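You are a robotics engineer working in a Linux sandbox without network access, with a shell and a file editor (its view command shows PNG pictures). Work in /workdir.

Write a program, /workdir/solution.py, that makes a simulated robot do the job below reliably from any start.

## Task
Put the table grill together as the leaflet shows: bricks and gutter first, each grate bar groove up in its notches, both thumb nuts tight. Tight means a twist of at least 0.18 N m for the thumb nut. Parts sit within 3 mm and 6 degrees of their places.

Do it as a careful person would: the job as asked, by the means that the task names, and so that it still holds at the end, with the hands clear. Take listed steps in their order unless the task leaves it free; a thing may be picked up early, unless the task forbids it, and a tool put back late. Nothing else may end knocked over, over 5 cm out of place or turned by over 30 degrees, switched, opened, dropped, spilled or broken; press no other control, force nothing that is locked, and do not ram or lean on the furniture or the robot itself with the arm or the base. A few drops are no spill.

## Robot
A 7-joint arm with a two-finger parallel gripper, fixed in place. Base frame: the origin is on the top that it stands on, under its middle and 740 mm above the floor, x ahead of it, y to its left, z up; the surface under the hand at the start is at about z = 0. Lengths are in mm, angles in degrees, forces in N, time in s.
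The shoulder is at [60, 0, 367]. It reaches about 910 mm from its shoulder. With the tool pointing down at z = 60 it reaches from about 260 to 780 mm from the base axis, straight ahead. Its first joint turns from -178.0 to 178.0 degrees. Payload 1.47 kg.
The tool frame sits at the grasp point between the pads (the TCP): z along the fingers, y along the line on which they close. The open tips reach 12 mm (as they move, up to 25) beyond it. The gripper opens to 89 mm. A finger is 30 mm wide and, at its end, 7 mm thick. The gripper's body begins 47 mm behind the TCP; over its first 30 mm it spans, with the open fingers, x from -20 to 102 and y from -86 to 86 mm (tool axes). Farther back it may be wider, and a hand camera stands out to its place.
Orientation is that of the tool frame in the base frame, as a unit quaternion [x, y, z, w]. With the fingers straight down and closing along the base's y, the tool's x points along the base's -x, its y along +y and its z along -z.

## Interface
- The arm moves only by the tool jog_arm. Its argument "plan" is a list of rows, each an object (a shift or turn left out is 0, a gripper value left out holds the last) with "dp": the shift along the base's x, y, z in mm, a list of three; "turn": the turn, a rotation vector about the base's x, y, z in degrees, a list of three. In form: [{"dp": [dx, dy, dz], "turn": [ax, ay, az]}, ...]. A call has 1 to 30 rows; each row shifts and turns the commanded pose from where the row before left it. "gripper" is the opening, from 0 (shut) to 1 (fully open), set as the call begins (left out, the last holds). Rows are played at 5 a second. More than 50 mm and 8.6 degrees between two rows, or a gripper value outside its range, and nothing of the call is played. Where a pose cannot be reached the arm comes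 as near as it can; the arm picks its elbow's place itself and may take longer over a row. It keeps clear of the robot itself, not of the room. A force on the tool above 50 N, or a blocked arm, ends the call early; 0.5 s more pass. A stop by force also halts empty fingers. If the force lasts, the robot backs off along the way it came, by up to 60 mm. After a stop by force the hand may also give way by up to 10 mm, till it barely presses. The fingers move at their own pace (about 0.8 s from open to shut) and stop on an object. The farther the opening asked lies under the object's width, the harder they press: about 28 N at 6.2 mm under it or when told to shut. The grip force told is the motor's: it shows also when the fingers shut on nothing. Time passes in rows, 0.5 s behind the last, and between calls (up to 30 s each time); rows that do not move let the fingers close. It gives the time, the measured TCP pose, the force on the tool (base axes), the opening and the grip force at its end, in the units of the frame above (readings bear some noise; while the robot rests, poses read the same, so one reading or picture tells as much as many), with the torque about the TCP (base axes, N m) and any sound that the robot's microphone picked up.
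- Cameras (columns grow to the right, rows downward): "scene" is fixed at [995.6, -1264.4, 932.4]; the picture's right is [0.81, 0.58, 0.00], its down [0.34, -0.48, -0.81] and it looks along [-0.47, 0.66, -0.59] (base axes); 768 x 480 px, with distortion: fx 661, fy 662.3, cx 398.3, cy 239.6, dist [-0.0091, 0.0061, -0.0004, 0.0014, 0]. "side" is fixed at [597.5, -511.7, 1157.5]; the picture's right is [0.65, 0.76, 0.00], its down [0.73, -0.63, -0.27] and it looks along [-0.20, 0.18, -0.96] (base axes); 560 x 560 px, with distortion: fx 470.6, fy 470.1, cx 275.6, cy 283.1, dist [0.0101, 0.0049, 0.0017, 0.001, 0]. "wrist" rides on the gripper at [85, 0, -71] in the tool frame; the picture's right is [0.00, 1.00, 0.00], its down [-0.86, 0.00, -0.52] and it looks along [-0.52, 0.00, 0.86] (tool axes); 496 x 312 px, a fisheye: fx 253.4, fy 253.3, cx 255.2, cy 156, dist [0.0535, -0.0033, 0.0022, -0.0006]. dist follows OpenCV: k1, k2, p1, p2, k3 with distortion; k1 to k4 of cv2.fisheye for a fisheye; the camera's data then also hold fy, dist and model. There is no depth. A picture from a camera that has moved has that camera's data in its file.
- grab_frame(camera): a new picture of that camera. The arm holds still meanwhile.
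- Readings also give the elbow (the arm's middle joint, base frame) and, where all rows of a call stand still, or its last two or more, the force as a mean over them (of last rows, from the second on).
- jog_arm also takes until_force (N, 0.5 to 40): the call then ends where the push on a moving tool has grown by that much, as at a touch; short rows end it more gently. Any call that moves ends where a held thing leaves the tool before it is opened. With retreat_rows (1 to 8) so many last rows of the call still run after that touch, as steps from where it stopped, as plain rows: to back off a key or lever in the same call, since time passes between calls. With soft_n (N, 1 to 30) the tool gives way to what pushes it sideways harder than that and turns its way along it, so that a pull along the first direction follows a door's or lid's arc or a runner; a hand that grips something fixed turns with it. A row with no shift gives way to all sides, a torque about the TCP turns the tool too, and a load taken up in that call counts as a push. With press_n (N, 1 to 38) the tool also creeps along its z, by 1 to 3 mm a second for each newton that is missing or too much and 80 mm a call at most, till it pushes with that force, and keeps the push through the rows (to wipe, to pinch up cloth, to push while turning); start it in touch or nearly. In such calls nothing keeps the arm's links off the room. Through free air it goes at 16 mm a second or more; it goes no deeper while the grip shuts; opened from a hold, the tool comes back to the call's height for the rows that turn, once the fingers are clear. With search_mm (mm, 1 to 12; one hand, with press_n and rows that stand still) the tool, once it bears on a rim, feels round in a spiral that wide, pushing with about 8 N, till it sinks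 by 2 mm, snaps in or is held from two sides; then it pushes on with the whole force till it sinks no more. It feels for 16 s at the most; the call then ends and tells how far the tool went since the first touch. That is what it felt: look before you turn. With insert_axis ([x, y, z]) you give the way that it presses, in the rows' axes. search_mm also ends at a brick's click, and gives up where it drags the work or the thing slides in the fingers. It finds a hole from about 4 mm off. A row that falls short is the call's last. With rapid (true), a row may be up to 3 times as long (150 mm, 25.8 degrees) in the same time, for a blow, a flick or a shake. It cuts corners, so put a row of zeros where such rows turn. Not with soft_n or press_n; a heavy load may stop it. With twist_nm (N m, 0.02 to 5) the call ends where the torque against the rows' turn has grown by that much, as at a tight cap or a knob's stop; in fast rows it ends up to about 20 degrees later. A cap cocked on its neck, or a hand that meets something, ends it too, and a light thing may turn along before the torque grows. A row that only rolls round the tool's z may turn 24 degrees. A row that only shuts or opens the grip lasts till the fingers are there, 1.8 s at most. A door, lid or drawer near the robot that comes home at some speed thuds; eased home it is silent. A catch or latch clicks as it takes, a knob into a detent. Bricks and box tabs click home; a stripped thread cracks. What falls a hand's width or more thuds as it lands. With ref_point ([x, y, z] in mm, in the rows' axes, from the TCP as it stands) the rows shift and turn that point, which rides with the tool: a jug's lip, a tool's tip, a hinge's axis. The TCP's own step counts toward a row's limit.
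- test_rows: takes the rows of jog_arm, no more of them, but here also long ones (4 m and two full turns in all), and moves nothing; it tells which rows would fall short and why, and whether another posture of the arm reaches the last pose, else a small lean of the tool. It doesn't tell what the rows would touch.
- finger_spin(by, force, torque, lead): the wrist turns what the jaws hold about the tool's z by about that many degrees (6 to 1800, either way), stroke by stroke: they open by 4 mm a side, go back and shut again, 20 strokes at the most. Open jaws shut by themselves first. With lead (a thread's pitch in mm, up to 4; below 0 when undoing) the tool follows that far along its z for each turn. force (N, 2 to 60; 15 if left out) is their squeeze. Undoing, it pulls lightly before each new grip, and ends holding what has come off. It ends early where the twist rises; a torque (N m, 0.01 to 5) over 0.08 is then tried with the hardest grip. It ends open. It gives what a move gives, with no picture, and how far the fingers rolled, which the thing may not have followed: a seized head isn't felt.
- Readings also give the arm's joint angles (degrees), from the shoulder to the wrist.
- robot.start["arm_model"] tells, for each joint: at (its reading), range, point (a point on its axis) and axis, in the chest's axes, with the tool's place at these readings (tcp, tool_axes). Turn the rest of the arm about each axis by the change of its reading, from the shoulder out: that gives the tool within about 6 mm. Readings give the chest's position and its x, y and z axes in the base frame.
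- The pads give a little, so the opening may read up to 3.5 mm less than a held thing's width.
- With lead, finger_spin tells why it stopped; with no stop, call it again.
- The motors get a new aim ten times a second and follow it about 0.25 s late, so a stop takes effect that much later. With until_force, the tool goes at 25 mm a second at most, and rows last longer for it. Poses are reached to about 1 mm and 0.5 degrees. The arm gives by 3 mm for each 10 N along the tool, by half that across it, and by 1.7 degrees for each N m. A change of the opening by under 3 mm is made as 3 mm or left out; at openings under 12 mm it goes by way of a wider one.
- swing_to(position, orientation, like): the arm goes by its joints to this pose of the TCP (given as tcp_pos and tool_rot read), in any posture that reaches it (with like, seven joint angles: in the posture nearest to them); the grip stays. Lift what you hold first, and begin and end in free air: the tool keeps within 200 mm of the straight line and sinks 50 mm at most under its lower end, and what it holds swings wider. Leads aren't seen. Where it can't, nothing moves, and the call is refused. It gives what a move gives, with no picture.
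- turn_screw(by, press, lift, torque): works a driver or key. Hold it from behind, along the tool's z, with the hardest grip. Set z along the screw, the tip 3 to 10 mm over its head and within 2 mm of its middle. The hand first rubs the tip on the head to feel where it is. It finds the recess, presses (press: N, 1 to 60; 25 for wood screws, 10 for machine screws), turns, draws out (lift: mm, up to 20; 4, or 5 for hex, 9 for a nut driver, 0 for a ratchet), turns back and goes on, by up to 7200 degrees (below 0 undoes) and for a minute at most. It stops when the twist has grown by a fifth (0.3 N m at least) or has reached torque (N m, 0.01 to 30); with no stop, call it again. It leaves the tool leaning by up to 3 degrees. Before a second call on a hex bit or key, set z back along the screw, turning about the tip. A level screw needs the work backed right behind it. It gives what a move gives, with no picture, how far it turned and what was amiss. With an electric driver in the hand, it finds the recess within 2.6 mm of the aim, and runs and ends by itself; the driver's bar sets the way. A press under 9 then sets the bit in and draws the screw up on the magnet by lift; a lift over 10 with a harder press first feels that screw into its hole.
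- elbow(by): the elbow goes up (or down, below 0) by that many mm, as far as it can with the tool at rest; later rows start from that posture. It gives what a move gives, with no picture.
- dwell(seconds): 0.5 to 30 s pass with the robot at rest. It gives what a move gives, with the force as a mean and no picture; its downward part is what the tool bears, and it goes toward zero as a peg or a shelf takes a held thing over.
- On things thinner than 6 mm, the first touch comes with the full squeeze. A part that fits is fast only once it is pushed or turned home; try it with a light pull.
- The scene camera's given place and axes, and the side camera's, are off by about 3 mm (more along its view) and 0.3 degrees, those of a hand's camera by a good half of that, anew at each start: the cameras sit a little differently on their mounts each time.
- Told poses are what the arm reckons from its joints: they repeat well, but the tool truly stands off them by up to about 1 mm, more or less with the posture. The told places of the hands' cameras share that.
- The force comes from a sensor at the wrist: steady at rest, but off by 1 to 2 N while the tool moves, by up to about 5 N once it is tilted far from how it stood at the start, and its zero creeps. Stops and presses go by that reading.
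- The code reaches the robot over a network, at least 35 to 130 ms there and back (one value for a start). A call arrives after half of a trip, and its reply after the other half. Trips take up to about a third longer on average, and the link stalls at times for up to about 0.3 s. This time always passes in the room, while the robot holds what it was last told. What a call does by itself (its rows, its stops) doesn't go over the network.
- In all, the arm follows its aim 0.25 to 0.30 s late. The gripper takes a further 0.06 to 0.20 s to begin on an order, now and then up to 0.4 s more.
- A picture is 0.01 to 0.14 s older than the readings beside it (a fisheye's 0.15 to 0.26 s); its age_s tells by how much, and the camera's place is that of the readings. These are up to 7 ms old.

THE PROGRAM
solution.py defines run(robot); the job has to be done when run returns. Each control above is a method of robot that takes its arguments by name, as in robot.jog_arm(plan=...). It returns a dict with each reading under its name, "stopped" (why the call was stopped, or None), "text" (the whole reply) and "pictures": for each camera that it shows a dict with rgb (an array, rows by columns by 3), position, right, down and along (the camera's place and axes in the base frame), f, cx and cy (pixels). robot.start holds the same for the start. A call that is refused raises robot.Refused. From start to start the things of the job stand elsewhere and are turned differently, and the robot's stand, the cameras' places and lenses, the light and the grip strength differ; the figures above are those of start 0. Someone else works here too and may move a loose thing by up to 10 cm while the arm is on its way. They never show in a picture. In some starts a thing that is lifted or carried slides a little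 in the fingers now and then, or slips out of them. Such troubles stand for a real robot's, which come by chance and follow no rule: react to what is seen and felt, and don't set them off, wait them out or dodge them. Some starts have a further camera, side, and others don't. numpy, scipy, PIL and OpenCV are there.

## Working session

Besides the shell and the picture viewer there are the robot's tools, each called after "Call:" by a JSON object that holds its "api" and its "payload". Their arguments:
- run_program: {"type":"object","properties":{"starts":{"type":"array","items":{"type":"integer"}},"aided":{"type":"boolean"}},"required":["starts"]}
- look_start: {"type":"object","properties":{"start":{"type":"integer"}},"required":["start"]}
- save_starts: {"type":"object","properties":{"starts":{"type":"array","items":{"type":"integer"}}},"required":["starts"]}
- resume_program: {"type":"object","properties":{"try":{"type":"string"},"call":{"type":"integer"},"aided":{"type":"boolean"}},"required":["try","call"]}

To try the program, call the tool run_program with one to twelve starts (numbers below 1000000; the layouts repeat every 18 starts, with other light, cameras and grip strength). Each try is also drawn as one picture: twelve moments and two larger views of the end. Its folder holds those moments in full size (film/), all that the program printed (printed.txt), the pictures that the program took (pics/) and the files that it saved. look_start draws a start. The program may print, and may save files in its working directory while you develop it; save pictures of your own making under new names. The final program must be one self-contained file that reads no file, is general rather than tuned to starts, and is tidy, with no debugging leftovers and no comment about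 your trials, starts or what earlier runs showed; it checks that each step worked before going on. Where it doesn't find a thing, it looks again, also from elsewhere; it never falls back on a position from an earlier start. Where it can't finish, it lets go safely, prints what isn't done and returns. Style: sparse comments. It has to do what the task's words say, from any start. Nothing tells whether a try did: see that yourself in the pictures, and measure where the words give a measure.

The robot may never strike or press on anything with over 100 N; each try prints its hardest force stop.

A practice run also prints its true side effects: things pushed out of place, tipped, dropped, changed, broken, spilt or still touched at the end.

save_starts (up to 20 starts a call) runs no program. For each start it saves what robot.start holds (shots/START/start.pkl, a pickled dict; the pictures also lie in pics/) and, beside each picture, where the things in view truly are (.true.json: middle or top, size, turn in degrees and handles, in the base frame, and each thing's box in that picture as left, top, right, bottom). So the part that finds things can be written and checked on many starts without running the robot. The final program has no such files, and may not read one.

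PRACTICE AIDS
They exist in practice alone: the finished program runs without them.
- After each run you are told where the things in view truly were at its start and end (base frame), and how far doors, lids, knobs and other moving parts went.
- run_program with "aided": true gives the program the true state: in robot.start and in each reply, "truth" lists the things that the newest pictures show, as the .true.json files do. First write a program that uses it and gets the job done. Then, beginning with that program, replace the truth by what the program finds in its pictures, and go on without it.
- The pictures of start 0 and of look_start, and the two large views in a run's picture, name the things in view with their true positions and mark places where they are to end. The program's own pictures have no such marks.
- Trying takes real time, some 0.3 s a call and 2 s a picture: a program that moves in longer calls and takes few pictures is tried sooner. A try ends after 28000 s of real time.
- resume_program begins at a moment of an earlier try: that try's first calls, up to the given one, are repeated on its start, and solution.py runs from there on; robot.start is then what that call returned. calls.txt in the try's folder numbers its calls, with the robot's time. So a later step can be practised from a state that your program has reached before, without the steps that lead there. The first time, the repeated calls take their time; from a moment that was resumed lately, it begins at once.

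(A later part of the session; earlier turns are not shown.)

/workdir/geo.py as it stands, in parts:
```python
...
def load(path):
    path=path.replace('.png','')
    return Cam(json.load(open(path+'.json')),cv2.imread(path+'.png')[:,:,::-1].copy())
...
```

View /workdir/v/b.png

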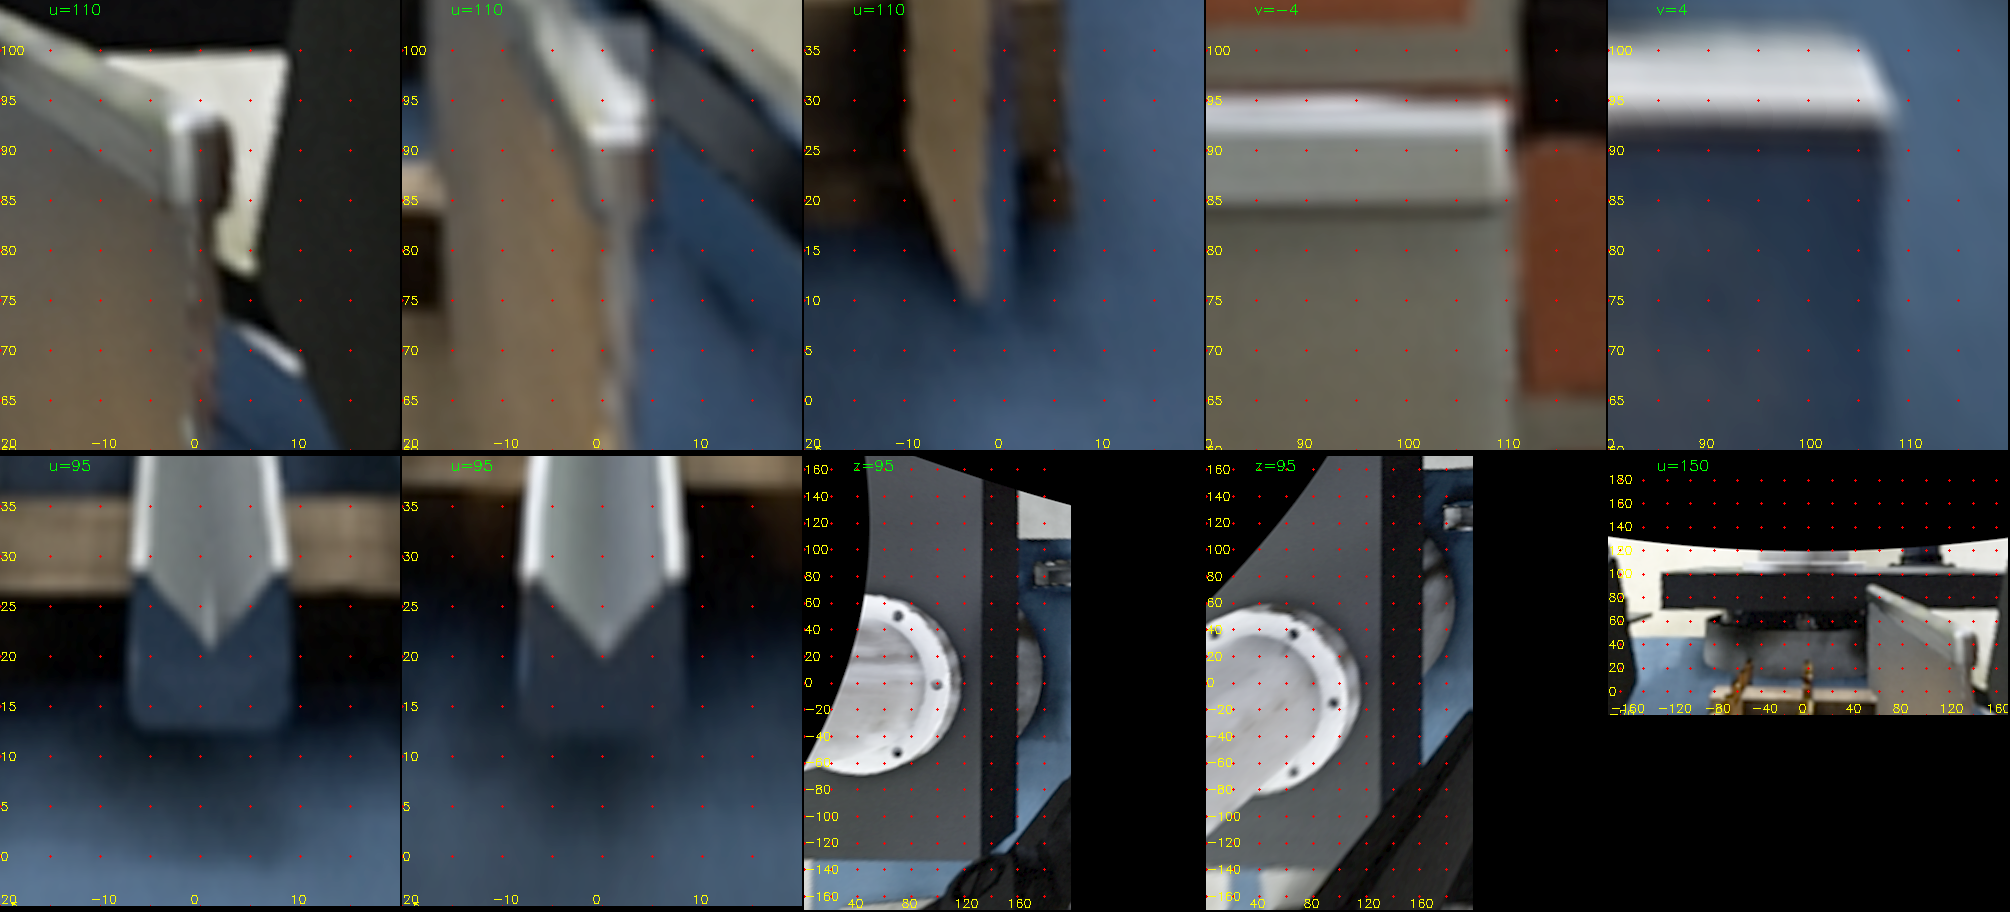

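```bash
mkdir -p /workdir/src && cd /workdir && cat > src/a_geometry.py <<'E'
"""Assembles the table grill, guided by the wrist camera and the wrist's force sensor."""
import itertools
from dataclasses import dataclass

import cv2
import numpy as np
from scipy.spatial.transform import Rotation

inv = np.linalg.inv
norm = np.linalg.norm


class Trouble(Exception):
    """A step cannot be done."""


# Poses are 4 x 4 matrices, in mm and degrees.

def rigid(position, rotation):
    pose = np.eye(4)
    pose[:3, :3], pose[:3, 3] = rotation, position
    return pose


def frame(x=0.0, y=0.0, z=0.0, yaw=0.0, pitch=0.0, roll=0.0):
    return rigid((x, y, z), Rotation.from_euler("ZYX", (yaw, pitch, roll), degrees=True).as_matrix())


def downward(x, y, z, yaw, pitch=0.0, roll=0.0):
    """Tool pose with its camera side toward yaw; pitch swings the fingers to that side."""
    return frame(x, y, z, yaw, roll=180) @ frame(pitch=pitch, roll=roll)


def from_vector(vector):
    return rigid(vector[:3], Rotation.from_rotvec(vector[3:6], degrees=True).as_matrix())


def to_vector(pose):
    return np.r_[pose[:3, 3], Rotation.from_matrix(pose[:3, :3]).as_rotvec(degrees=True)]


def difference(start, end):
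    """Shift and turn from one pose to another, along the base's axes."""
    return to_vector(rigid(end[:3, 3] - start[:3, 3], end[:3, :3] @ start[:3, :3].T))


def apply(pose, points):
    return np.asarray(points, float) @ pose[:3, :3].T + pose[:3, 3]


def raised(pose, height):
    return frame(z=height) @ pose


def heading(pose):
    return np.degrees(np.arctan2(pose[1, 0], pose[0, 0]))


def wrap(angle):
    return (angle + 180) % 360 - 180


def cuboids(*rows, mirror=""):
    """Cuboids from rows (x0, x1, y0, y1, z0, z1), with their mirror images in the named axes."""
    boxes = np.array(rows, float).reshape(-1, 3, 2)
    for axis in map("xyz".index, mirror):
        images = boxes.copy()
        images[:, axis] = -boxes[:, axis, ::-1]
        boxes = np.unique(np.vstack([boxes, images]), axis=0)
    return boxes


def distance(points, boxes):
    """Signed distance of each point from a union of cuboids."""
    out = np.abs(points[:, None] - boxes.mean(2)) - np.diff(boxes)[..., 0] / 2
    return (norm(np.maximum(out, 0), axis=2) + np.minimum(out.max(2), 0)).min(1)


def blocked(points, eye, boxes):
    """Which points are hidden from the eye by the cuboids."""
    rays = eye - points
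    rays[np.abs(rays) < 1e-6] = 1e-6
    cuts = (boxes + (0.06, -0.06) - points[:, None, :, None]) / rays[:, None, :, None]
    enter, leave = cuts.min(3).max(2), cuts.max(3).min(2)
    return ((leave > enter) & (leave > 0) & (enter < 1)).any(1)


def line(start, end, step=2.5):
    """Rows of (point, direction) along a straight edge."""
    start, span = np.array(start, float), np.subtract(end, start)
    count = max(2, round(norm(span) / step))
    points = start + span * (np.arange(count)[:, None] + 0.5) / count
    return np.c_[points, np.tile(span / norm(span), (count, 1))]


def circle(x, z, radius, count):
    angles = np.linspace(0, 2 * np.pi, count, endpoint=False)
    cos, sin, zero = np.cos(angles), np.sin(angles), np.zeros(count)
    return np.c_[x + radius * cos, radius * sin, z + zero, -sin, cos, zero]


def outline(boxes, step=2.5):
    """Rows of (point, direction) along the convex edges of a union of cuboids."""
    rows = []
    for box, axis, (i, j) in itertools.product(boxes, range(3), itertools.product((0, 1), repeat=2)):
        if box[axis, 1] - box[axis, 0] < 5:
            continue
        b, c = (axis + 1) % 3, (axis + 2) % 3
        ends = np.zeros((2, 3))
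        ends[:, axis], ends[:, b], ends[:, c] = box[axis], box[b, i], box[c, j]
        edge = line(*ends, step)
        around = [p * np.eye(3)[b] + q * np.eye(3)[c] for p in (-0.1, 0.1) for q in (-0.1, 0.1)]
        filled = sum(distance(edge[:, :3] + shift, boxes) < 0 for shift in around)
        rows.append(edge[filled == 1])
    return np.vstack(rows)


class Shape:
    """A solid of cuboids and the edges that pictures show of it; `core` is what hides those."""

    def __init__(self, solid, edges=None, core=None):
        self.solid = solid
        self.core = solid if core is None else core
        self.edges = edges
        self.skin = outline(solid, 5)[:, :3]
        self.bounds = np.stack([solid[:, :, 0].min(0), solid[:, :, 1].max(0)], 1)[None]


def gap(shape, pose, other, other_pose, limit=15.0):
    """Distance between two shapes, up to the limit."""
    least = limit
    for a, b, between in ((shape, other, inv(other_pose) @ pose), (other, shape, inv(pose) @ other_pose)):
        points = apply(between, a.skin)
        points = points[distance(points, b.bounds) < limit]
        if len(points):
            least = min(least, distance(points, b.solid).min())
    return least
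E
cat > src/c_arm.py <<'E'


class Arm:
    """The robot's motions. `pose` is where the tool is, `aim` where it was sent."""

    def __init__(self, robot):
        self.robot = robot
        self.model = {key: np.array(value) for key, value in robot.start["arm_model"].items()}
        self.chest = np.array(robot.start["chest position"])
        self.read(robot.start)
        self.aim = self.pose

    def read(self, reply):
        self.pose = rigid(reply["tcp_pos"], Rotation.from_quat(reply["tool_rot"]).as_matrix())
        self.width = reply["gripper_width"]
        self.force = np.array(reply["ft_force"])
        self.torque = np.array(reply["wrist_torque"])
        self.joints = np.array(reply["joint angles"])
        self.stopped = reply["stopped"]
        self.text = reply["text"]

    def forward(self, joints):
        """Tool pose and Jacobian (per radian) at these joint angles."""
        model, chain, axes, points = self.model, frame(*self.chest), [], []
        for axis, point, turn in zip(model["axis"], model["point"], np.radians(joints - model["at"])):
            axes.append(chain[:3, :3] @ axis)
            points.append(apply(chain, point))
            rotation = cv2.Rodrigues(axis * turn)[0]
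            chain = chain @ rigid(point - rotation @ point, rotation)
        pose = chain @ rigid(model["tcp"], model["tool_axes"].T)
        return pose, np.c_[np.cross(axes, pose[:3, 3] - points), axes].T

    def posture(self, pose):
        """Joint angles, elbow up and well inside their ranges, that reach the pose; else None."""
        bearing = np.degrees(np.arctan2(pose[1, 3], pose[0, 3] - self.model["point"][0, 0]))
        joints = np.array([bearing, 15, 0, 115, 0, 50, wrap(bearing - heading(pose))])
        low, high = (self.model["range"] + (4, -4)).T
        low[3] = STRAIGHTEST_ELBOW
        weight = np.array([1, 1, 1, 200, 200, 200])
        for _ in range(30):
            reached, jacobian = self.forward(joints)
            error = difference(reached, pose)
            if np.abs(error).max() < 0.2:
                return joints
            error[3:] = np.radians(error[3:])
            system = np.vstack([jacobian * weight[:, None], np.diag([5, 5, 60, 5, 15, 5, 5])])
            step = np.degrees(np.linalg.lstsq(system, np.r_[error * weight, np.zeros(7)], rcond=None)[0])
            joints = np.clip(joints + step * min(1, 25 / np.abs(step).max()), low, high)
        return None

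    def swing(self, pose):
        joints = self.posture(pose)
        if joints is None:
            raise Trouble("a pose is out of reach")
        self.read(self.robot.swing_to(position=pose[:3, 3].tolist(), like=joints.tolist(),
                                      orientation=Rotation.from_matrix(pose[:3, :3]).as_quat().tolist()))
        self.aim = self.pose if self.stopped else pose
        if self.stopped:
            raise Trouble(f"the arm was stopped on its way: {self.stopped}")

    def move(self, *poses, step=30.0, settle=0, opening=None, **options):
        """Goes straight through the poses. False if the move was stopped short."""
        rows = []
        for pose in poses:
            change = difference(self.aim, pose)
            count = int(np.ceil(max(norm(change[:3]) / step, norm(change[3:]) / 6, 1) - 1e-6))
            rows += [{"dp": (change[:3] / count).tolist(), "turn": (change[3:] / count).tolist()}] * count
            self.aim = pose
        rows += [{"dp": [0, 0, 0]}] * settle
        if opening is not None:
            options["gripper"] = min(1.0, opening / FULL_OPENING)
        for first in range(0, len(rows), 30):
            self.read(self.robot.jog_arm(plan=rows[first:first + 30], **options))
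            if self.stopped:
                self.aim = self.pose
                return False
        return True

    def grip(self, opening):
        self.move(settle=3, opening=opening)

    def picture(self):
        return self.robot.grab_frame(camera="wrist")["pictures"]["wrist"]
E
cat > src/t_survey.py <<'E'

import pickle
FULL_OPENING=88.8; STRAIGHTEST_ELBOW=35
np.set_printoptions(precision=1,suppress=True,linewidth=200)
MOUNT=rigid((85,0,-71),np.array([[0,1,0],[-0.8558,0,-0.5173],[-0.5173,0,0.8558]]).T)
def eye(x,y,z,yaw,pitch): return downward(x,y,z,yaw,pitch)@frame(-85,0,71)
def run(robot):
    a=Arm(robot); out=[]
    def snap(n,p):
        a.swing(p); a.move(settle=2); out.append(dict(name=n,pic=a.picture(),pose=a.pose,w=a.width)); print(n,a.joints,a.posture(p))
    for y in (-180,-90,90,0): snap(f'c{y}',downward(290,-330,250,y))
    snap('A',eye(430,30,310,0,10))
    snap('B',eye(530,-60,300,0,20))
    snap('C',eye(530,-390,300,0,20))
    snap('D',eye(340,-660,310,-90,20))
    pickle.dump(out,open('survey.pkl','wb'))
E
cat src/a_geometry.py src/c_arm.py src/t_survey.py > solution.py
cat > t.py <<'E'
import pickle,time
from solution import *
class R: start=pickle.load(open('shots/0/start.pkl','rb'))
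a=Arm(R)
t=time.time()
for p in [downward(290,-330,250,y) for y in (-180,-90,0,90)]+[eye(430,30,310,0,10),eye(530,-60,300,0,20),eye(530,-390,300,0,20),eye(340,-660,310,-90,20)]+[downward(520,-640,45,-90,p) for p in (0,10,20,30)]+[downward(60+r,0,45,0) for r in (190,200,220,650,680,700,720)]:
    print(p[:3,3],a.posture(p))
print(time.time()-t)
for p,q in ((downward(290,-330,200,0),downward(520,-640,200,-90,20)),(downward(290,100,200,0),downward(380,-330,200,-90)),(downward(150,-690,200,-90),downward(280,-230,200,0)),(downward(290,-330,250,-180),downward(290,-330,250,90))):
    j,k=a.posture(p),a.posture(q); print(np.array([a.forward(j+(k-j)*s)[0][:3,3] for s in np.linspace(0,1,7)]).T)
E
python3 t.py
```

```text
[ 290. -330.  250.] [-55.1  -6.7  -0.  138.   -0.   48.8 124.9]
[ 290. -330.  250.] [-55.1  -6.7   0.  138.   -0.   48.8  34.9]
[ 290. -330.  250.] [-55.1  -6.8   0.  138.   -0.   48.8 -55.1]
[ 290. -330.  250.] [ -55.1   -6.7   -0.   138.    -0.    48.8 -145.1]
[358.6  30.  225.3] [  6.2 -32.9   0.  167.7  -1.9  35.2   7.6]
[474.4 -60.  204.2] [ -7.4  -6.2  -0.1 154.9  12.   11.6 -18.9]
[ 474.4 -390.   204.2] [-47.1  20.2   0.8 116.8  27.4  31.9 -68.4]
[ 340.  -604.4  214.2] [-62.9  33.4  -0.5  95.9 -15.6  33.7  38.4]
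[ 520. -640.   45.] None
[ 520. -640.   45.] None
[ 520. -640.   45.] None
[ 520. -640.   45.] [-50.2  79.6  -1.9  44.6 -29.7  35.7  61.1]
[250.   0.  45.] None
[260.   0.  45.] None
[280.   0.  45.] [ -0.   12.5   0.  175.5  -0.   -8.   -0. ]
[710.   0.  45.] [-0.  58.  -0.  76.8  0.  45.2 -0. ]
[740.   0.  45.] [-0.  64.9 -0.  63.6  0.  51.6 -0. ]
[760.   0.  45.] [-0.  71.1 -0.  51.7 -0.  57.2 -0. ]
[780.   0.  45.] None
0.07148194313049316Traceback (most recent call last):
  File "/workdir/t.py", line 10, in <module>
    j,k=a.posture(p),a.posture(q); print(np.array([a.forward(j+(k-j)*s)[0][:3,3] for s in np.linspace(0,1,7)]).T)
                                                                ~^~
TypeError: unsupported operand type(s) for -: 'NoneType' and 'float'
```

Call:
{"api": "run_program", "payload": {"starts": [0,1,2,3,4,5,6,7,8]}}

```text
start 0: the program ran to its end; ended at 27 s after 24 calls; force stops 0; side effects: none; picture: runs/008_start0/film.png
truly, at the start (base frame, mm): grill firebox middle [273.0, -298.0, 58.0], turned 85.0 degrees; firebrick middle [457.0, -461.0, 11.0], turned -177.0 degrees; firebrick middle [488.0, -374.0, 11.0], turned 174.0 degrees; firebrick middle [483.0, -288.0, 11.0], turned -179.0 degrees; fat gutter middle [235.0, 107.0, 11.0], turned -177.0 degrees; notched rail middle [314.0, -58.0, 20.0], turned 176.0 degrees; notched rail middle [317.0, -13.0, 20.0], turned 176.0 degrees; wind shield middle [320.0, 32.0, 50.0], turned 176.0 degrees; grate bar middle [483.0, -606.0, 18.0], turned -175.0 degrees; grate bar middle [447.0, -610.0, 18.0], turned -175.0 degrees; grate bar middle [412.0, -613.0, 18.0], turned -175.0 degrees; grate bar middle [376.0, -616.0, 18.0], turned -175.0 degrees; grate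 bar middle [340.0, -620.0, 18.0], turned -175.0 degrees; grate bar middle [304.0, -623.0, 18.0], turned -175.0 degrees; grate bar middle [268.0, -626.0, 18.0], turned -175.0 degrees; grate bar middle [232.0, -630.0, 18.0], turned -175.0 degrees
truly, at the end (base frame, mm): grill firebox middle [273.0, -298.0, 58.0], turned 85.0 degrees; firebrick middle [457.0, -461.0, 11.0], turned -177.0 degrees; firebrick middle [488.0, -374.0, 11.0], turned 174.0 degrees; firebrick middle [483.0, -288.0, 11.0], turned -179.0 degrees; fat gutter middle [235.0, 107.0, 11.0], turned -177.0 degrees; notched rail middle [314.0, -58.0, 20.0], turned 176.0 degrees; notched rail middle [317.0, -13.0, 20.0], turned 176.0 degrees; wind shield middle [320.0, 32.0, 50.0], turned 176.0 degrees; grate bar middle [483.0, -606.0, 18.0], turned -175.0 degrees; grate bar middle [447.0, -610.0, 18.0], turned -175.0 degrees; grate bar middle [412.0, -613.0, 18.0], turned -175.0 degrees; grate bar middle [376.0, -616.0, 18.0], turned -175.0 degrees; grate bar middle [340.0, -620.0, 18.0], turned -175.0 degrees; grate bar middle [304.0, -623.0, 18.0], turned -175.0 degrees; grate bar middle [268.0, -626.0, 18.0], turned -175.0 degrees; grate bar middle [232.0, -630.0, 18.0], turned -175.0 degrees
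c-180 [-53.1  -6.8  -2.  138.   -0.3  48.7 125.1] [-55.1  -6.7  -0.  138.   -0.   48.8 124.9]
c-90 [-52.4  -6.7  -2.7 137.9  -0.4  48.7  35.3] [-55.1  -6.7   0.  138.   -0.   48.8  34.9]
c90 [ -52.2   -6.8   -3.   138.2   -0.3   48.5 -144.8] [ -55.1   -6.7   -0.   138.    -0.    48.8 -145.1]
c0 [-55.4  -6.9   0.3 138.1  -0.1  48.7 -55.1] [-55.1  -6.8   0.  138.   -0.   48.8 -55.1]
A [  5.8 -32.9   0.5 167.7  -1.5  35.2   7.5] [  6.2 -32.9   0.  167.7  -1.9  35.2   7.6]
B [ -6.   -6.1  -1.5 154.9  12.2  11.6 -19.2] [ -7.4  -6.2  -0.1 154.9  12.   11.6 -18.9]
C [-46.   20.2  -0.4 116.8  28.   32.1 -68.7] [-47.1  20.2   0.8 116.8  27.4  31.9 -68.4]
D [-61.4  33.5  -2.3  95.8 -13.9  33.8  37.1] [-62.9  33.4  -0.5  95.9 -15.6  33.7  38.4]

start 1: the program ran to its end; ended at 29 s after 24 calls; force stops 0; side effects: none; picture: runs/008_start1/film.png
truly, at the start (base frame, mm): grill firebox middle [288.0, -323.0, 58.0], turned 92.0 degrees; firebrick middle [485.0, -478.0, 11.0], turned -180.0 degrees; firebrick middle [466.0, -401.0, 11.0], turned -178.0 degrees; firebrick middle [488.0, -284.0, 11.0], turned -178.0 degrees; fat gutter middle [292.0, 111.0, 11.0], turned 177.0 degrees; notched rail middle [269.0, -69.0, 20.0], turned 168.0 degrees; notched rail middle [278.0, -25.0, 20.0], turned 168.0 degrees; wind shield middle [288.0, 20.0, 50.0], turned 168.0 degrees; grate bar middle [421.0, -635.0, 18.0], turned -177.0 degrees; grate bar middle [385.0, -637.0, 18.0], turned -177.0 degrees; grate bar middle [350.0, -639.0, 18.0], turned -177.0 degrees; grate bar middle [314.0, -641.0, 18.0], turned -177.0 degrees; grate bar middle [278.0, -643.0, 18.0], turned -177.0 degrees; grate bar middle [242.0, -645.0, 18.0], turned -177.0 degrees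; grate bar middle [206.0, -646.0, 18.0], turned -177.0 degrees; grate bar middle [170.0, -648.0, 18.0], turned -177.0 degrees
truly, at the end (base frame, mm): grill firebox middle [288.0, -323.0, 58.0], turned 92.0 degrees; firebrick middle [485.0, -478.0, 11.0], turned -180.0 degrees; firebrick middle [466.0, -401.0, 11.0], turned -178.0 degrees; firebrick middle [488.0, -284.0, 11.0], turned -178.0 degrees; fat gutter middle [292.0, 111.0, 11.0], turned 177.0 degrees; notched rail middle [269.0, -69.0, 20.0], turned 168.0 degrees; notched rail middle [278.0, -25.0, 20.0], turned 168.0 degrees; wind shield middle [288.0, 20.0, 50.0], turned 168.0 degrees; grate bar middle [421.0, -635.0, 18.0], turned -177.0 degrees; grate bar middle [385.0, -637.0, 18.0], turned -177.0 degrees; grate bar middle [350.0, -639.0, 18.0], turned -177.0 degrees; grate bar middle [314.0, -641.0, 18.0], turned -177.0 degrees; grate bar middle [278.0, -643.0, 18.0], turned -177.0 degrees; grate bar middle [242.0, -645.0, 18.0], turned -177.0 degrees; grate bar middle [206.0, -646.0, 18.0], turned -177.0 degrees; grate bar middle [170.0, -648.0, 18.0], turned -177.0 degrees
c-180 [-57.7  -6.7   2.5 138.    0.4  48.7 124.5] [-55.1  -6.8  -0.  138.   -0.   48.8 124.9]
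c-90 [-50.8  -6.8  -4.2 137.9  -0.7  48.9  35.6] [-55.1  -6.8  -0.  138.   -0.   48.8  34.9]
c90 [ -56.5   -6.8    1.2  138.1    0.4   48.5 -145.6] [ -55.1   -6.8   -0.   138.    -0.    48.8 -145.1]
c0 [-59.4  -6.8   4.2 138.1   0.4  48.5 -55.6] [-55.1  -6.8  -0.  138.   -0.   48.8 -55.1]
A [  6.  -33.    0.3 167.7  -1.6  35.4   7.5] [  6.2 -32.9   0.  167.7  -1.9  35.3   7.7]
B [ -5.8  -6.1  -1.8 154.7  11.9  11.9 -18.8] [ -7.5  -6.2  -0.1 154.9  12.   11.7 -18.8]
C [-45.7  20.2  -0.8 116.7  28.6  32.2 -69.5] [-47.1  20.2   0.8 116.8  27.4  31.9 -68.4]
D [-61.3  33.4  -2.5  95.9 -13.4  33.6  36.8] [-63.   33.4  -0.5  95.9 -15.6  33.6  38.3]

start 2: the program ran to its end; ended at 31 s after 24 calls; force stops 0; side effects: none; picture: runs/008_start2/film.png
truly, at the start (base frame, mm): grill firebox middle [256.0, -311.0, 58.0], turned 85.0 degrees; firebrick middle [479.0, -464.0, 11.0], turned -171.0 degrees; firebrick middle [471.0, -371.0, 11.0], turned 169.0 degrees; firebrick middle [463.0, -285.0, 11.0], turned 168.0 degrees; fat gutter middle [268.0, 108.0, 11.0], turned -174.0 degrees; notched rail middle [302.0, -72.0, 20.0], turned -174.0 degrees; notched rail middle [297.0, -27.0, 20.0], turned -174.0 degrees; wind shield middle [292.0, 18.0, 50.0], turned -174.0 degrees; grate bar middle [476.0, -646.0, 18.0], turned 176.0 degrees; grate bar middle [440.0, -644.0, 18.0], turned 176.0 degrees; grate bar middle [405.0, -641.0, 18.0], turned 176.0 degrees; grate bar middle [369.0, -639.0, 18.0], turned 176.0 degrees; grate bar middle [333.0, -636.0, 18.0], turned 176.0 degrees; grate bar middle [297.0, -634.0, 18.0], turned 176.0 degrees; grate bar middle [261.0, -631.0, 18.0], turned 176.0 degrees; grate bar middle [225.0, -629.0, 18.0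], turned 176.0 degrees
truly, at the end (base frame, mm): grill firebox middle [256.0, -311.0, 58.0], turned 85.0 degrees; firebrick middle [479.0, -464.0, 11.0], turned -171.0 degrees; firebrick middle [471.0, -371.0, 11.0], turned 169.0 degrees; firebrick middle [463.0, -285.0, 11.0], turned 168.0 degrees; fat gutter middle [268.0, 108.0, 11.0], turned -174.0 degrees; notched rail middle [302.0, -72.0, 20.0], turned -174.0 degrees; notched rail middle [297.0, -27.0, 20.0], turned -174.0 degrees; wind shield middle [292.0, 18.0, 50.0], turned -174.0 degrees; grate bar middle [476.0, -646.0, 18.0], turned 176.0 degrees; grate bar middle [440.0, -644.0, 18.0], turned 176.0 degrees; grate bar middle [405.0, -641.0, 18.0], turned 176.0 degrees; grate bar middle [369.0, -639.0, 18.0], turned 176.0 degrees; grate bar middle [333.0, -636.0, 18.0], turned 176.0 degrees; grate bar middle [297.0, -634.0, 18.0], turned 176.0 degrees; grate bar middle [261.0, -631.0, 18.0], turned 176.0 degrees; grate bar middle [225.0, -629.0, 18.0], turned 176.0 degrees
c-180 [-55.   -6.7  -0.1 138.    0.   48.8 124.9] [-55.1  -6.8   0.  138.   -0.   48.8 124.9]
c-90 [-48.3  -6.7  -6.8 137.9  -1.1  48.9  35.6] [-55.1  -6.8   0.  138.   -0.   48.8  34.9]
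c90 [ -56.7   -6.9    1.5  138.1    0.5   48.6 -145.3] [ -55.1   -6.8    0.   138.    -0.    48.8 -145.1]
c0 [-59.6  -6.8   4.5 138.1   0.5  48.6 -55.6] [-55.1  -6.8   0.  138.   -0.   48.8 -55.1]
A [  6.1 -32.9   0.  167.6  -1.5  35.6   7.4] [  6.2 -32.9   0.  167.6  -1.9  35.3   7.7]
B [ -5.8  -6.2  -1.8 155.   11.7  11.5 -18.5] [ -7.5  -6.2  -0.1 154.9  12.   11.7 -18.8]
C [-46.2  20.2  -0.1 116.7  27.8  32.  -68.8] [-47.1  20.2   0.7 116.8  27.4  32.  -68.4]
D [-61.5  33.4  -2.2  96.  -13.8  33.5  37. ] [-62.9  33.4  -0.5  95.9 -15.5  33.7  38.4]

start 3: the program ran to its end; ended at 28 s after 24 calls; force stops 0; side effects: none; picture: runs/008_start3/film.png
truly, at the start (base frame, mm): grill firebox middle [243.0, -357.0, 58.0], turned 86.0 degrees; firebrick middle [451.0, -509.0, 11.0], turned -177.0 degrees; firebrick middle [482.0, -419.0, 11.0], turned 179.0 degrees; firebrick middle [435.0, -347.0, 11.0], turned 180.0 degrees; fat gutter middle [255.0, 56.0, 11.0], turned -178.0 degrees; notched rail middle [287.0, -111.0, 20.0], turned 179.0 degrees; notched rail middle [288.0, -66.0, 20.0], turned 179.0 degrees; wind shield middle [289.0, -20.0, 50.0], turned 179.0 degrees; grate bar middle [422.0, -676.0, 18.0], turned -178.0 degrees; grate bar middle [386.0, -677.0, 18.0], turned -178.0 degrees; grate bar middle [350.0, -678.0, 18.0], turned -178.0 degrees; grate bar middle [314.0, -680.0, 18.0], turned -178.0 degrees; grate bar middle [278.0, -681.0, 18.0], turned -178.0 degrees; grate bar middle [242.0, -682.0, 18.0], turned -178.0 degrees; grate bar middle [206.0, -683.0, 18.0], turned -178.0 degrees; grate bar middle [170.0, -685.0, 18.0], turned -178.0 degrees
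truly, at the end (base frame, mm): grill firebox middle [243.0, -357.0, 58.0], turned 86.0 degrees; firebrick middle [451.0, -509.0, 11.0], turned -177.0 degrees; firebrick middle [482.0, -419.0, 11.0], turned 179.0 degrees; firebrick middle [435.0, -347.0, 11.0], turned 180.0 degrees; fat gutter middle [255.0, 56.0, 11.0], turned -178.0 degrees; notched rail middle [287.0, -111.0, 20.0], turned 179.0 degrees; notched rail middle [288.0, -66.0, 20.0], turned 179.0 degrees; wind shield middle [289.0, -20.0, 50.0], turned 179.0 degrees; grate bar middle [422.0, -676.0, 18.0], turned -178.0 degrees; grate bar middle [386.0, -677.0, 18.0], turned -178.0 degrees; grate bar middle [350.0, -678.0, 18.0], turned -178.0 degrees; grate bar middle [314.0, -680.0, 18.0], turned -178.0 degrees; grate bar middle [278.0, -681.0, 18.0], turned -178.0 degrees; grate bar middle [242.0, -682.0, 18.0], turned -178.0 degrees; grate bar middle [206.0, -683.0, 18.0], turned -178.0 degrees; grate bar middle [170.0, -685.0, 18.0], turned -178.0 degrees
c-180 [-55.4  -6.8   0.3 138.    0.1  48.8 124.9] [-55.1  -6.8  -0.  138.   -0.   48.8 124.9]
c-90 [-48.6  -6.8  -6.4 138.   -1.   48.8  35.6] [-55.1  -6.7   0.  138.   -0.   48.8  34.9]
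c90 [ -56.6   -6.9    1.4  138.1    0.4   48.6 -145.5] [ -55.1   -6.8    0.   138.    -0.    48.8 -145.1]
c0 [-59.5  -6.8   4.4 138.1   0.5  48.7 -55.6] [-55.1  -6.8   0.  138.   -0.   48.8 -55.1]
A [  5.8 -32.7   0.6 167.6  -1.8  35.3   7.7] [  6.2 -32.9   0.  167.6  -1.9  35.3   7.7]
B [ -5.9  -6.2  -1.8 154.9  11.   11.6 -18. ] [ -7.4  -6.2  -0.1 154.9  12.   11.7 -18.8]
C [-46.7  20.2   0.3 116.7  27.2  32.2 -68.3] [-47.1  20.2   0.7 116.8  27.4  32.  -68.4]
D [-61.   33.3  -2.8  96.1 -13.7  33.4  37.3] [-62.9  33.4  -0.5  95.9 -15.6  33.7  38.4]

start 4: the program ran to its end; ended at 30 s after 24 calls; force stops 0; side effects: none; picture: runs/008_start4/film.png
truly, at the start (base frame, mm): grill firebox middle [314.0, -294.0, 58.0], turned 95.0 degrees; firebrick middle [532.0, -466.0, 11.0], turned 178.0 degrees; firebrick middle [505.0, -376.0, 11.0], turned 168.0 degrees; firebrick middle [499.0, -281.0, 11.0], turned 175.0 degrees; fat gutter middle [338.0, 99.0, 11.0], turned -179.0 degrees; notched rail middle [362.0, -65.0, 20.0], turned -176.0 degrees; notched rail middle [359.0, -21.0, 20.0], turned -176.0 degrees; wind shield middle [356.0, 25.0, 50.0], turned -176.0 degrees; grate bar middle [520.0, -638.0, 18.0], turned 169.0 degrees; grate bar middle [485.0, -632.0, 18.0], turned 169.0 degrees; grate bar middle [449.0, -625.0, 18.0], turned 169.0 degrees; grate bar middle [414.0, -618.0, 18.0], turned 169.0 degrees; grate bar middle [379.0, -612.0, 18.0], turned 169.0 degrees; grate bar middle [343.0, -605.0, 18.0], turned 169.0 degrees; grate bar middle [308.0, -598.0, 18.0], turned 169.0 degrees; grate bar middle [272.0, -592.0, 18.0], turned 169.0 degrees
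truly, at the end (base frame, mm): grill firebox middle [314.0, -294.0, 58.0], turned 95.0 degrees; firebrick middle [532.0, -466.0, 11.0], turned 178.0 degrees; firebrick middle [505.0, -376.0, 11.0], turned 168.0 degrees; firebrick middle [499.0, -281.0, 11.0], turned 175.0 degrees; fat gutter middle [338.0, 99.0, 11.0], turned -179.0 degrees; notched rail middle [362.0, -65.0, 20.0], turned -176.0 degrees; notched rail middle [359.0, -21.0, 20.0], turned -176.0 degrees; wind shield middle [356.0, 25.0, 50.0], turned -176.0 degrees; grate bar middle [520.0, -638.0, 18.0], turned 169.0 degrees; grate bar middle [485.0, -632.0, 18.0], turned 169.0 degrees; grate bar middle [449.0, -625.0, 18.0], turned 169.0 degrees; grate bar middle [414.0, -618.0, 18.0], turned 169.0 degrees; grate bar middle [379.0, -612.0, 18.0], turned 169.0 degrees; grate bar middle [343.0, -605.0, 18.0], turned 169.0 degrees; grate bar middle [308.0, -598.0, 18.0], turned 169.0 degrees; grate bar middle [272.0, -592.0, 18.0], turned 169.0 degrees
c-180 [-54.4  -6.9  -0.8 138.2  -0.1  48.6 124.8] [-55.1  -6.8  -0.  138.   -0.   48.8 124.8]
c-90 [-47.6  -6.9  -7.4 138.1  -1.1  48.6  35.8] [-55.2  -6.8  -0.  138.   -0.   48.8  34.8]
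c90 [ -56.1   -6.9    1.1  138.1   -0.1   48.6 -144.9] [ -55.1   -6.8   -0.   138.    -0.    48.8 -145.1]
c0 [-58.9  -6.7   3.6 137.9   0.7  48.9 -55.7] [-55.1  -6.8  -0.  138.   -0.   48.8 -55.1]
A [  6.2 -32.8   0.  167.5  -1.7  35.5   7.5] [  6.2 -32.9   0.  167.7  -1.9  35.3   7.6]
B [ -6.3  -6.1  -1.3 154.8  12.5  11.8 -19.5] [ -7.5  -6.2  -0.1 154.9  12.   11.7 -18.8]
C [-47.1  20.2   0.7 116.6  27.1  32.2 -68.2] [-47.1  20.1   0.7 116.8  27.4  32.  -68.4]
D [-61.4  33.5  -2.3  95.8 -13.8  33.7  37.1] [-63.   33.4  -0.5  95.9 -15.5  33.7  38.3]

start 5: the program ran to its end; ended at 28 s after 24 calls; force stops 0; side effects: none; picture: runs/008_start5/film.png
truly, at the start (base frame, mm): grill firebox middle [310.0, -313.0, 58.0], turned 85.0 degrees; firebrick middle [537.0, -467.0, 11.0], turned 169.0 degrees; firebrick middle [492.0, -375.0, 11.0], turned -177.0 degrees; firebrick middle [536.0, -303.0, 11.0], turned 178.0 degrees; fat gutter middle [302.0, 105.0, 11.0], turned -173.0 degrees; notched rail middle [311.0, -62.0, 20.0], turned -174.0 degrees; notched rail middle [306.0, -17.0, 20.0], turned -174.0 degrees; wind shield middle [301.0, 28.0, 50.0], turned -174.0 degrees; grate bar middle [474.0, -645.0, 18.0], turned 176.0 degrees; grate bar middle [438.0, -643.0, 18.0], turned 176.0 degrees; grate bar middle [402.0, -640.0, 18.0], turned 176.0 degrees; grate bar middle [366.0, -638.0, 18.0], turned 176.0 degrees; grate bar middle [330.0, -636.0, 18.0], turned 176.0 degrees; grate bar middle [294.0, -633.0, 18.0], turned 176.0 degrees; grate bar middle [258.0, -631.0, 18.0], turned 176.0 degrees; grate bar middle [222.0, -629.0, 18.0], turned 176.0 degrees
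truly, at the end (base frame, mm): grill firebox middle [310.0, -313.0, 58.0], turned 85.0 degrees; firebrick middle [537.0, -467.0, 11.0], turned 169.0 degrees; firebrick middle [492.0, -375.0, 11.0], turned -177.0 degrees; firebrick middle [536.0, -303.0, 11.0], turned 178.0 degrees; fat gutter middle [302.0, 105.0, 11.0], turned -173.0 degrees; notched rail middle [311.0, -62.0, 20.0], turned -174.0 degrees; notched rail middle [306.0, -17.0, 20.0], turned -174.0 degrees; wind shield middle [301.0, 28.0, 50.0], turned -174.0 degrees; grate bar middle [474.0, -645.0, 18.0], turned 176.0 degrees; grate bar middle [438.0, -643.0, 18.0], turned 176.0 degrees; grate bar middle [402.0, -640.0, 18.0], turned 176.0 degrees; grate bar middle [366.0, -638.0, 18.0], turned 176.0 degrees; grate bar middle [330.0, -636.0, 18.0], turned 176.0 degrees; grate bar middle [294.0, -633.0, 18.0], turned 176.0 degrees; grate bar middle [258.0, -631.0, 18.0], turned 176.0 degrees; grate bar middle [222.0, -629.0, 18.0], turned 176.0 degrees
c-180 [-58.3  -6.9   3.1 138.    0.5  48.9 124.5] [-55.1  -6.8  -0.  138.    0.   48.8 124.9]
c-90 [-51.3  -6.8  -3.8 138.   -0.6  48.9  35.5] [-55.1  -6.8  -0.  138.    0.   48.8  34.9]
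c90 [ -52.1   -6.9   -3.   138.2   -0.3   48.5 -144.9] [ -55.1   -6.8   -0.   138.     0.    48.8 -145.1]
c0 [-55.4  -6.9   0.3 138.1  -0.1  48.7 -55. ] [-55.1  -6.8  -0.  138.    0.   48.8 -55.1]
A [  6.  -32.9   0.3 167.7  -1.6  35.2   7.3] [  6.2 -32.9   0.  167.7  -1.9  35.3   7.7]
B [ -6.9  -6.1  -0.7 154.9  12.3  11.6 -19.1] [ -7.5  -6.2  -0.1 154.9  12.   11.7 -18.8]
C [-46.7  20.3   0.2 116.6  27.5  32.3 -68.6] [-47.1  20.2   0.8 116.8  27.4  31.9 -68.4]
D [-61.3  33.3  -2.5  96.2 -13.7  33.3  37.3] [-63.   33.4  -0.5  96.  -15.6  33.6  38.3]

start 6: the program ran to its end; ended at 30 s after 24 calls; force stops 0; side effects: none; picture: runs/008_start6/film.png
truly, at the start (base frame, mm): grill firebox middle [262.0, -315.0, 58.0], turned 88.0 degrees; firebrick middle [463.0, -481.0, 11.0], turned -175.0 degrees; firebrick middle [472.0, -376.0, 11.0], turned 164.0 degrees; firebrick middle [438.0, -289.0, 11.0], turned 179.0 degrees; fat gutter middle [266.0, 88.0, 11.0], turned -174.0 degrees; notched rail middle [294.0, -68.0, 20.0], turned 180.0 degrees; notched rail middle [295.0, -23.0, 20.0], turned 180.0 degrees; wind shield middle [295.0, 23.0, 50.0], turned 180.0 degrees; grate bar middle [453.0, -628.0, 18.0], turned -179.0 degrees; grate bar middle [417.0, -628.0, 18.0], turned -179.0 degrees; grate bar middle [381.0, -629.0, 18.0], turned -179.0 degrees; grate bar middle [345.0, -629.0, 18.0], turned -179.0 degrees; grate bar middle [309.0, -630.0, 18.0], turned -179.0 degrees; grate bar middle [273.0, -630.0, 18.0], turned -179.0 degrees; grate bar middle [238.0, -631.0, 18.0], turned -179.0 degrees; grate bar middle [202.0, -631.0, 18.0], turned -179.0 degrees
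truly, at the end (base frame, mm): grill firebox middle [262.0, -315.0, 58.0], turned 88.0 degrees; firebrick middle [463.0, -481.0, 11.0], turned -175.0 degrees; firebrick middle [472.0, -376.0, 11.0], turned 164.0 degrees; firebrick middle [438.0, -289.0, 11.0], turned 179.0 degrees; fat gutter middle [266.0, 88.0, 11.0], turned -174.0 degrees; notched rail middle [294.0, -68.0, 20.0], turned 180.0 degrees; notched rail middle [295.0, -23.0, 20.0], turned 180.0 degrees; wind shield middle [295.0, 23.0, 50.0], turned 180.0 degrees; grate bar middle [453.0, -628.0, 18.0], turned -179.0 degrees; grate bar middle [417.0, -628.0, 18.0], turned -179.0 degrees; grate bar middle [381.0, -629.0, 18.0], turned -179.0 degrees; grate bar middle [345.0, -629.0, 18.0], turned -179.0 degrees; grate bar middle [309.0, -630.0, 18.0], turned -179.0 degrees; grate bar middle [273.0, -630.0, 18.0], turned -179.0 degrees; grate bar middle [238.0, -631.0, 18.0], turned -179.0 degrees; grate bar middle [202.0, -631.0, 18.0], turned -179.0 degrees
c-180 [-55.   -6.7  -0.1 137.8   0.   49.1 124.8] [-55.1  -6.8  -0.  138.   -0.   48.8 124.9]
c-90 [-48.4  -6.7  -6.8 137.9  -0.8  48.9  35.6] [-55.1  -6.8  -0.  138.   -0.   48.8  34.9]
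c90 [ -56.8   -6.9    1.6  138.2    0.1   48.5 -145. ] [ -55.1   -6.8   -0.   138.    -0.    48.8 -145.1]
c0 [-59.6  -6.8   4.4 138.    0.6  48.8 -55.8] [-55.1  -6.8  -0.  138.   -0.   48.8 -55.1]
A [  6.  -32.8   0.5 167.6  -1.9  35.3   8.1] [  6.2 -32.9   0.  167.7  -1.9  35.3   7.6]
B [ -6.5  -6.1  -1.1 154.8  12.   11.8 -19. ] [ -7.5  -6.2  -0.1 154.9  12.   11.7 -18.8]
C [-46.3  20.2  -0.1 116.7  27.7  32.1 -68.6] [-47.1  20.2   0.7 116.8  27.4  32.  -68.4]
D [-61.3  33.5  -2.4  95.8 -13.9  33.8  37.1] [-63.   33.4  -0.5  95.9 -15.6  33.6  38.4]

start 7: the program ran to its end; ended at 30 s after 24 calls; force stops 0; side effects: none; picture: runs/008_start7/film.png
truly, at the start (base frame, mm): grill firebox middle [289.0, -312.0, 58.0], turned 91.0 degrees; firebrick middle [473.0, -453.0, 11.0], turned -178.0 degrees; firebrick middle [475.0, -374.0, 11.0], turned -179.0 degrees; firebrick middle [490.0, -293.0, 11.0], turned 169.0 degrees; fat gutter middle [346.0, 82.0, 11.0], turned -180.0 degrees; notched rail middle [302.0, -90.0, 20.0], turned -176.0 degrees; notched rail middle [299.0, -45.0, 20.0], turned -176.0 degrees; wind shield middle [296.0, 0.0, 50.0], turned -176.0 degrees; grate bar middle [484.0, -639.0, 18.0], turned 180.0 degrees; grate bar middle [448.0, -639.0, 18.0], turned 180.0 degrees; grate bar middle [412.0, -639.0, 18.0], turned 180.0 degrees; grate bar middle [376.0, -639.0, 18.0], turned 180.0 degrees; grate bar middle [340.0, -638.0, 18.0], turned 180.0 degrees; grate bar middle [304.0, -638.0, 18.0], turned 180.0 degrees; grate bar middle [268.0, -638.0, 18.0], turned 180.0 degrees; grate bar middle [232.0, -637.0, 18.0], turned 180.0 degrees
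truly, at the end (base frame, mm): grill firebox middle [289.0, -312.0, 58.0], turned 91.0 degrees; firebrick middle [473.0, -453.0, 11.0], turned -178.0 degrees; firebrick middle [475.0, -374.0, 11.0], turned -179.0 degrees; firebrick middle [490.0, -293.0, 11.0], turned 169.0 degrees; fat gutter middle [346.0, 82.0, 11.0], turned -180.0 degrees; notched rail middle [302.0, -90.0, 20.0], turned -176.0 degrees; notched rail middle [299.0, -45.0, 20.0], turned -176.0 degrees; wind shield middle [296.0, 0.0, 50.0], turned -176.0 degrees; grate bar middle [484.0, -639.0, 18.0], turned 180.0 degrees; grate bar middle [448.0, -639.0, 18.0], turned 180.0 degrees; grate bar middle [412.0, -639.0, 18.0], turned 180.0 degrees; grate bar middle [376.0, -639.0, 18.0], turned 180.0 degrees; grate bar middle [340.0, -638.0, 18.0], turned 180.0 degrees; grate bar middle [304.0, -638.0, 18.0], turned 180.0 degrees; grate bar middle [268.0, -638.0, 18.0], turned 180.0 degrees; grate bar middle [232.0, -637.0, 18.0], turned 180.0 degrees
c-180 [-55.   -6.9  -0.2 138.1   0.   48.7 124.8] [-55.1  -6.8   0.  138.   -0.   48.8 124.9]
c-90 [-48.2  -6.9  -6.9 138.1  -1.1  48.8  35.9] [-55.1  -6.8   0.  138.   -0.   48.8  34.9]
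c90 [ -56.5   -6.9    1.3  138.2    0.3   48.5 -145.2] [ -55.1   -6.8    0.   138.    -0.    48.8 -145.1]
c0 [-59.4  -6.8   4.3 138.1   0.5  48.7 -55.4] [-55.1  -6.8   0.  138.   -0.   48.8 -55.1]
A [  6.3 -32.8   0.  167.6  -1.9  35.4   7.7] [  6.3 -32.8   0.  167.6  -1.9  35.3   7.7]
B [ -6.   -6.3  -1.6 155.   12.2  11.7 -19.2] [ -7.4  -6.2  -0.1 154.9  12.   11.7 -18.8]
C [-46.6  20.1   0.3 116.7  27.   32.1 -68.1] [-47.1  20.2   0.8 116.8  27.4  31.9 -68.4]
D [-61.3  33.3  -2.4  96.1 -13.8  33.5  37.4] [-62.9  33.3  -0.5  96.  -15.6  33.6  38.4]

start 8: the program ran to its end; ended at 29 s after 24 calls; force stops 0; side effects: none; picture: runs/008_start8/film.png
truly, at the start (base frame, mm): grill firebox middle [257.0, -318.0, 58.0], turned 87.0 degrees; firebrick middle [444.0, -474.0, 11.0], turned 164.0 degrees; firebrick middle [439.0, -379.0, 11.0], turned 172.0 degrees; firebrick middle [436.0, -287.0, 11.0], turned -174.0 degrees; fat gutter middle [336.0, 101.0, 11.0], turned 180.0 degrees; notched rail middle [311.0, -68.0, 20.0], turned -178.0 degrees; notched rail middle [310.0, -23.0, 20.0], turned -178.0 degrees; wind shield middle [309.0, 23.0, 50.0], turned -178.0 degrees; grate bar middle [444.0, -635.0, 18.0], turned 177.0 degrees; grate bar middle [408.0, -633.0, 18.0], turned 177.0 degrees; grate bar middle [372.0, -631.0, 18.0], turned 177.0 degrees; grate bar middle [336.0, -629.0, 18.0], turned 177.0 degrees; grate bar middle [300.0, -627.0, 18.0], turned 177.0 degrees; grate bar middle [264.0, -626.0, 18.0], turned 177.0 degrees; grate bar middle [228.0, -624.0, 18.0], turned 177.0 degrees; grate bar middle [192.0, -622.0, 18.0], turned 177.0 degrees
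truly, at the end (base frame, mm): grill firebox middle [257.0, -318.0, 58.0], turned 87.0 degrees; firebrick middle [444.0, -474.0, 11.0], turned 164.0 degrees; firebrick middle [439.0, -379.0, 11.0], turned 172.0 degrees; firebrick middle [436.0, -287.0, 11.0], turned -174.0 degrees; fat gutter middle [336.0, 101.0, 11.0], turned 180.0 degrees; notched rail middle [311.0, -68.0, 20.0], turned -178.0 degrees; notched rail middle [310.0, -23.0, 20.0], turned -178.0 degrees; wind shield middle [309.0, 23.0, 50.0], turned -178.0 degrees; grate bar middle [444.0, -635.0, 18.0], turned 177.0 degrees; grate bar middle [408.0, -633.0, 18.0], turned 177.0 degrees; grate bar middle [372.0, -631.0, 18.0], turned 177.0 degrees; grate bar middle [336.0, -629.0, 18.0], turned 177.0 degrees; grate bar middle [300.0, -627.0, 18.0], turned 177.0 degrees; grate bar middle [264.0, -626.0, 18.0], turned 177.0 degrees; grate bar middle [228.0, -624.0, 18.0], turned 177.0 degrees; grate bar middle [192.0, -622.0, 18.0], turned 177.0 degrees
c-180 [-54.5  -6.8  -0.5 138.1  -0.1  48.7 125. ] [-55.1  -6.8   0.  138.    0.   48.8 124.9]
c-90 [-47.8  -6.8  -7.2 138.   -1.2  48.9  35.8] [-55.1  -6.8   0.  138.    0.   48.8  34.9]
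c90 [ -55.7   -6.9    0.5  138.2    0.3   48.5 -145.3] [ -55.1   -6.8    0.   138.     0.    48.8 -145.1]
c0 [-58.7  -6.9   3.6 138.1   0.3  48.7 -55.3] [-55.1  -6.8   0.  138.    0.   48.8 -55.1]
A [  6.  -33.    0.3 167.7  -1.5  35.3   7.3] [  6.2 -32.9   0.  167.6  -1.9  35.3   7.6]
B [ -6.2  -6.2  -1.5 154.8  11.2  11.9 -18.3] [ -7.5  -6.2  -0.1 154.9  12.   11.7 -18.8]
C [-45.9  20.2  -0.5 116.7  27.8  32.1 -68.6] [-47.1  20.2   0.7 116.8  27.4  32.  -68.4]
D [-61.3  33.4  -2.5  96.  -13.6  33.4  37.3] [-63.   33.4  -0.5  95.9 -15.5  33.7  38.3]
```

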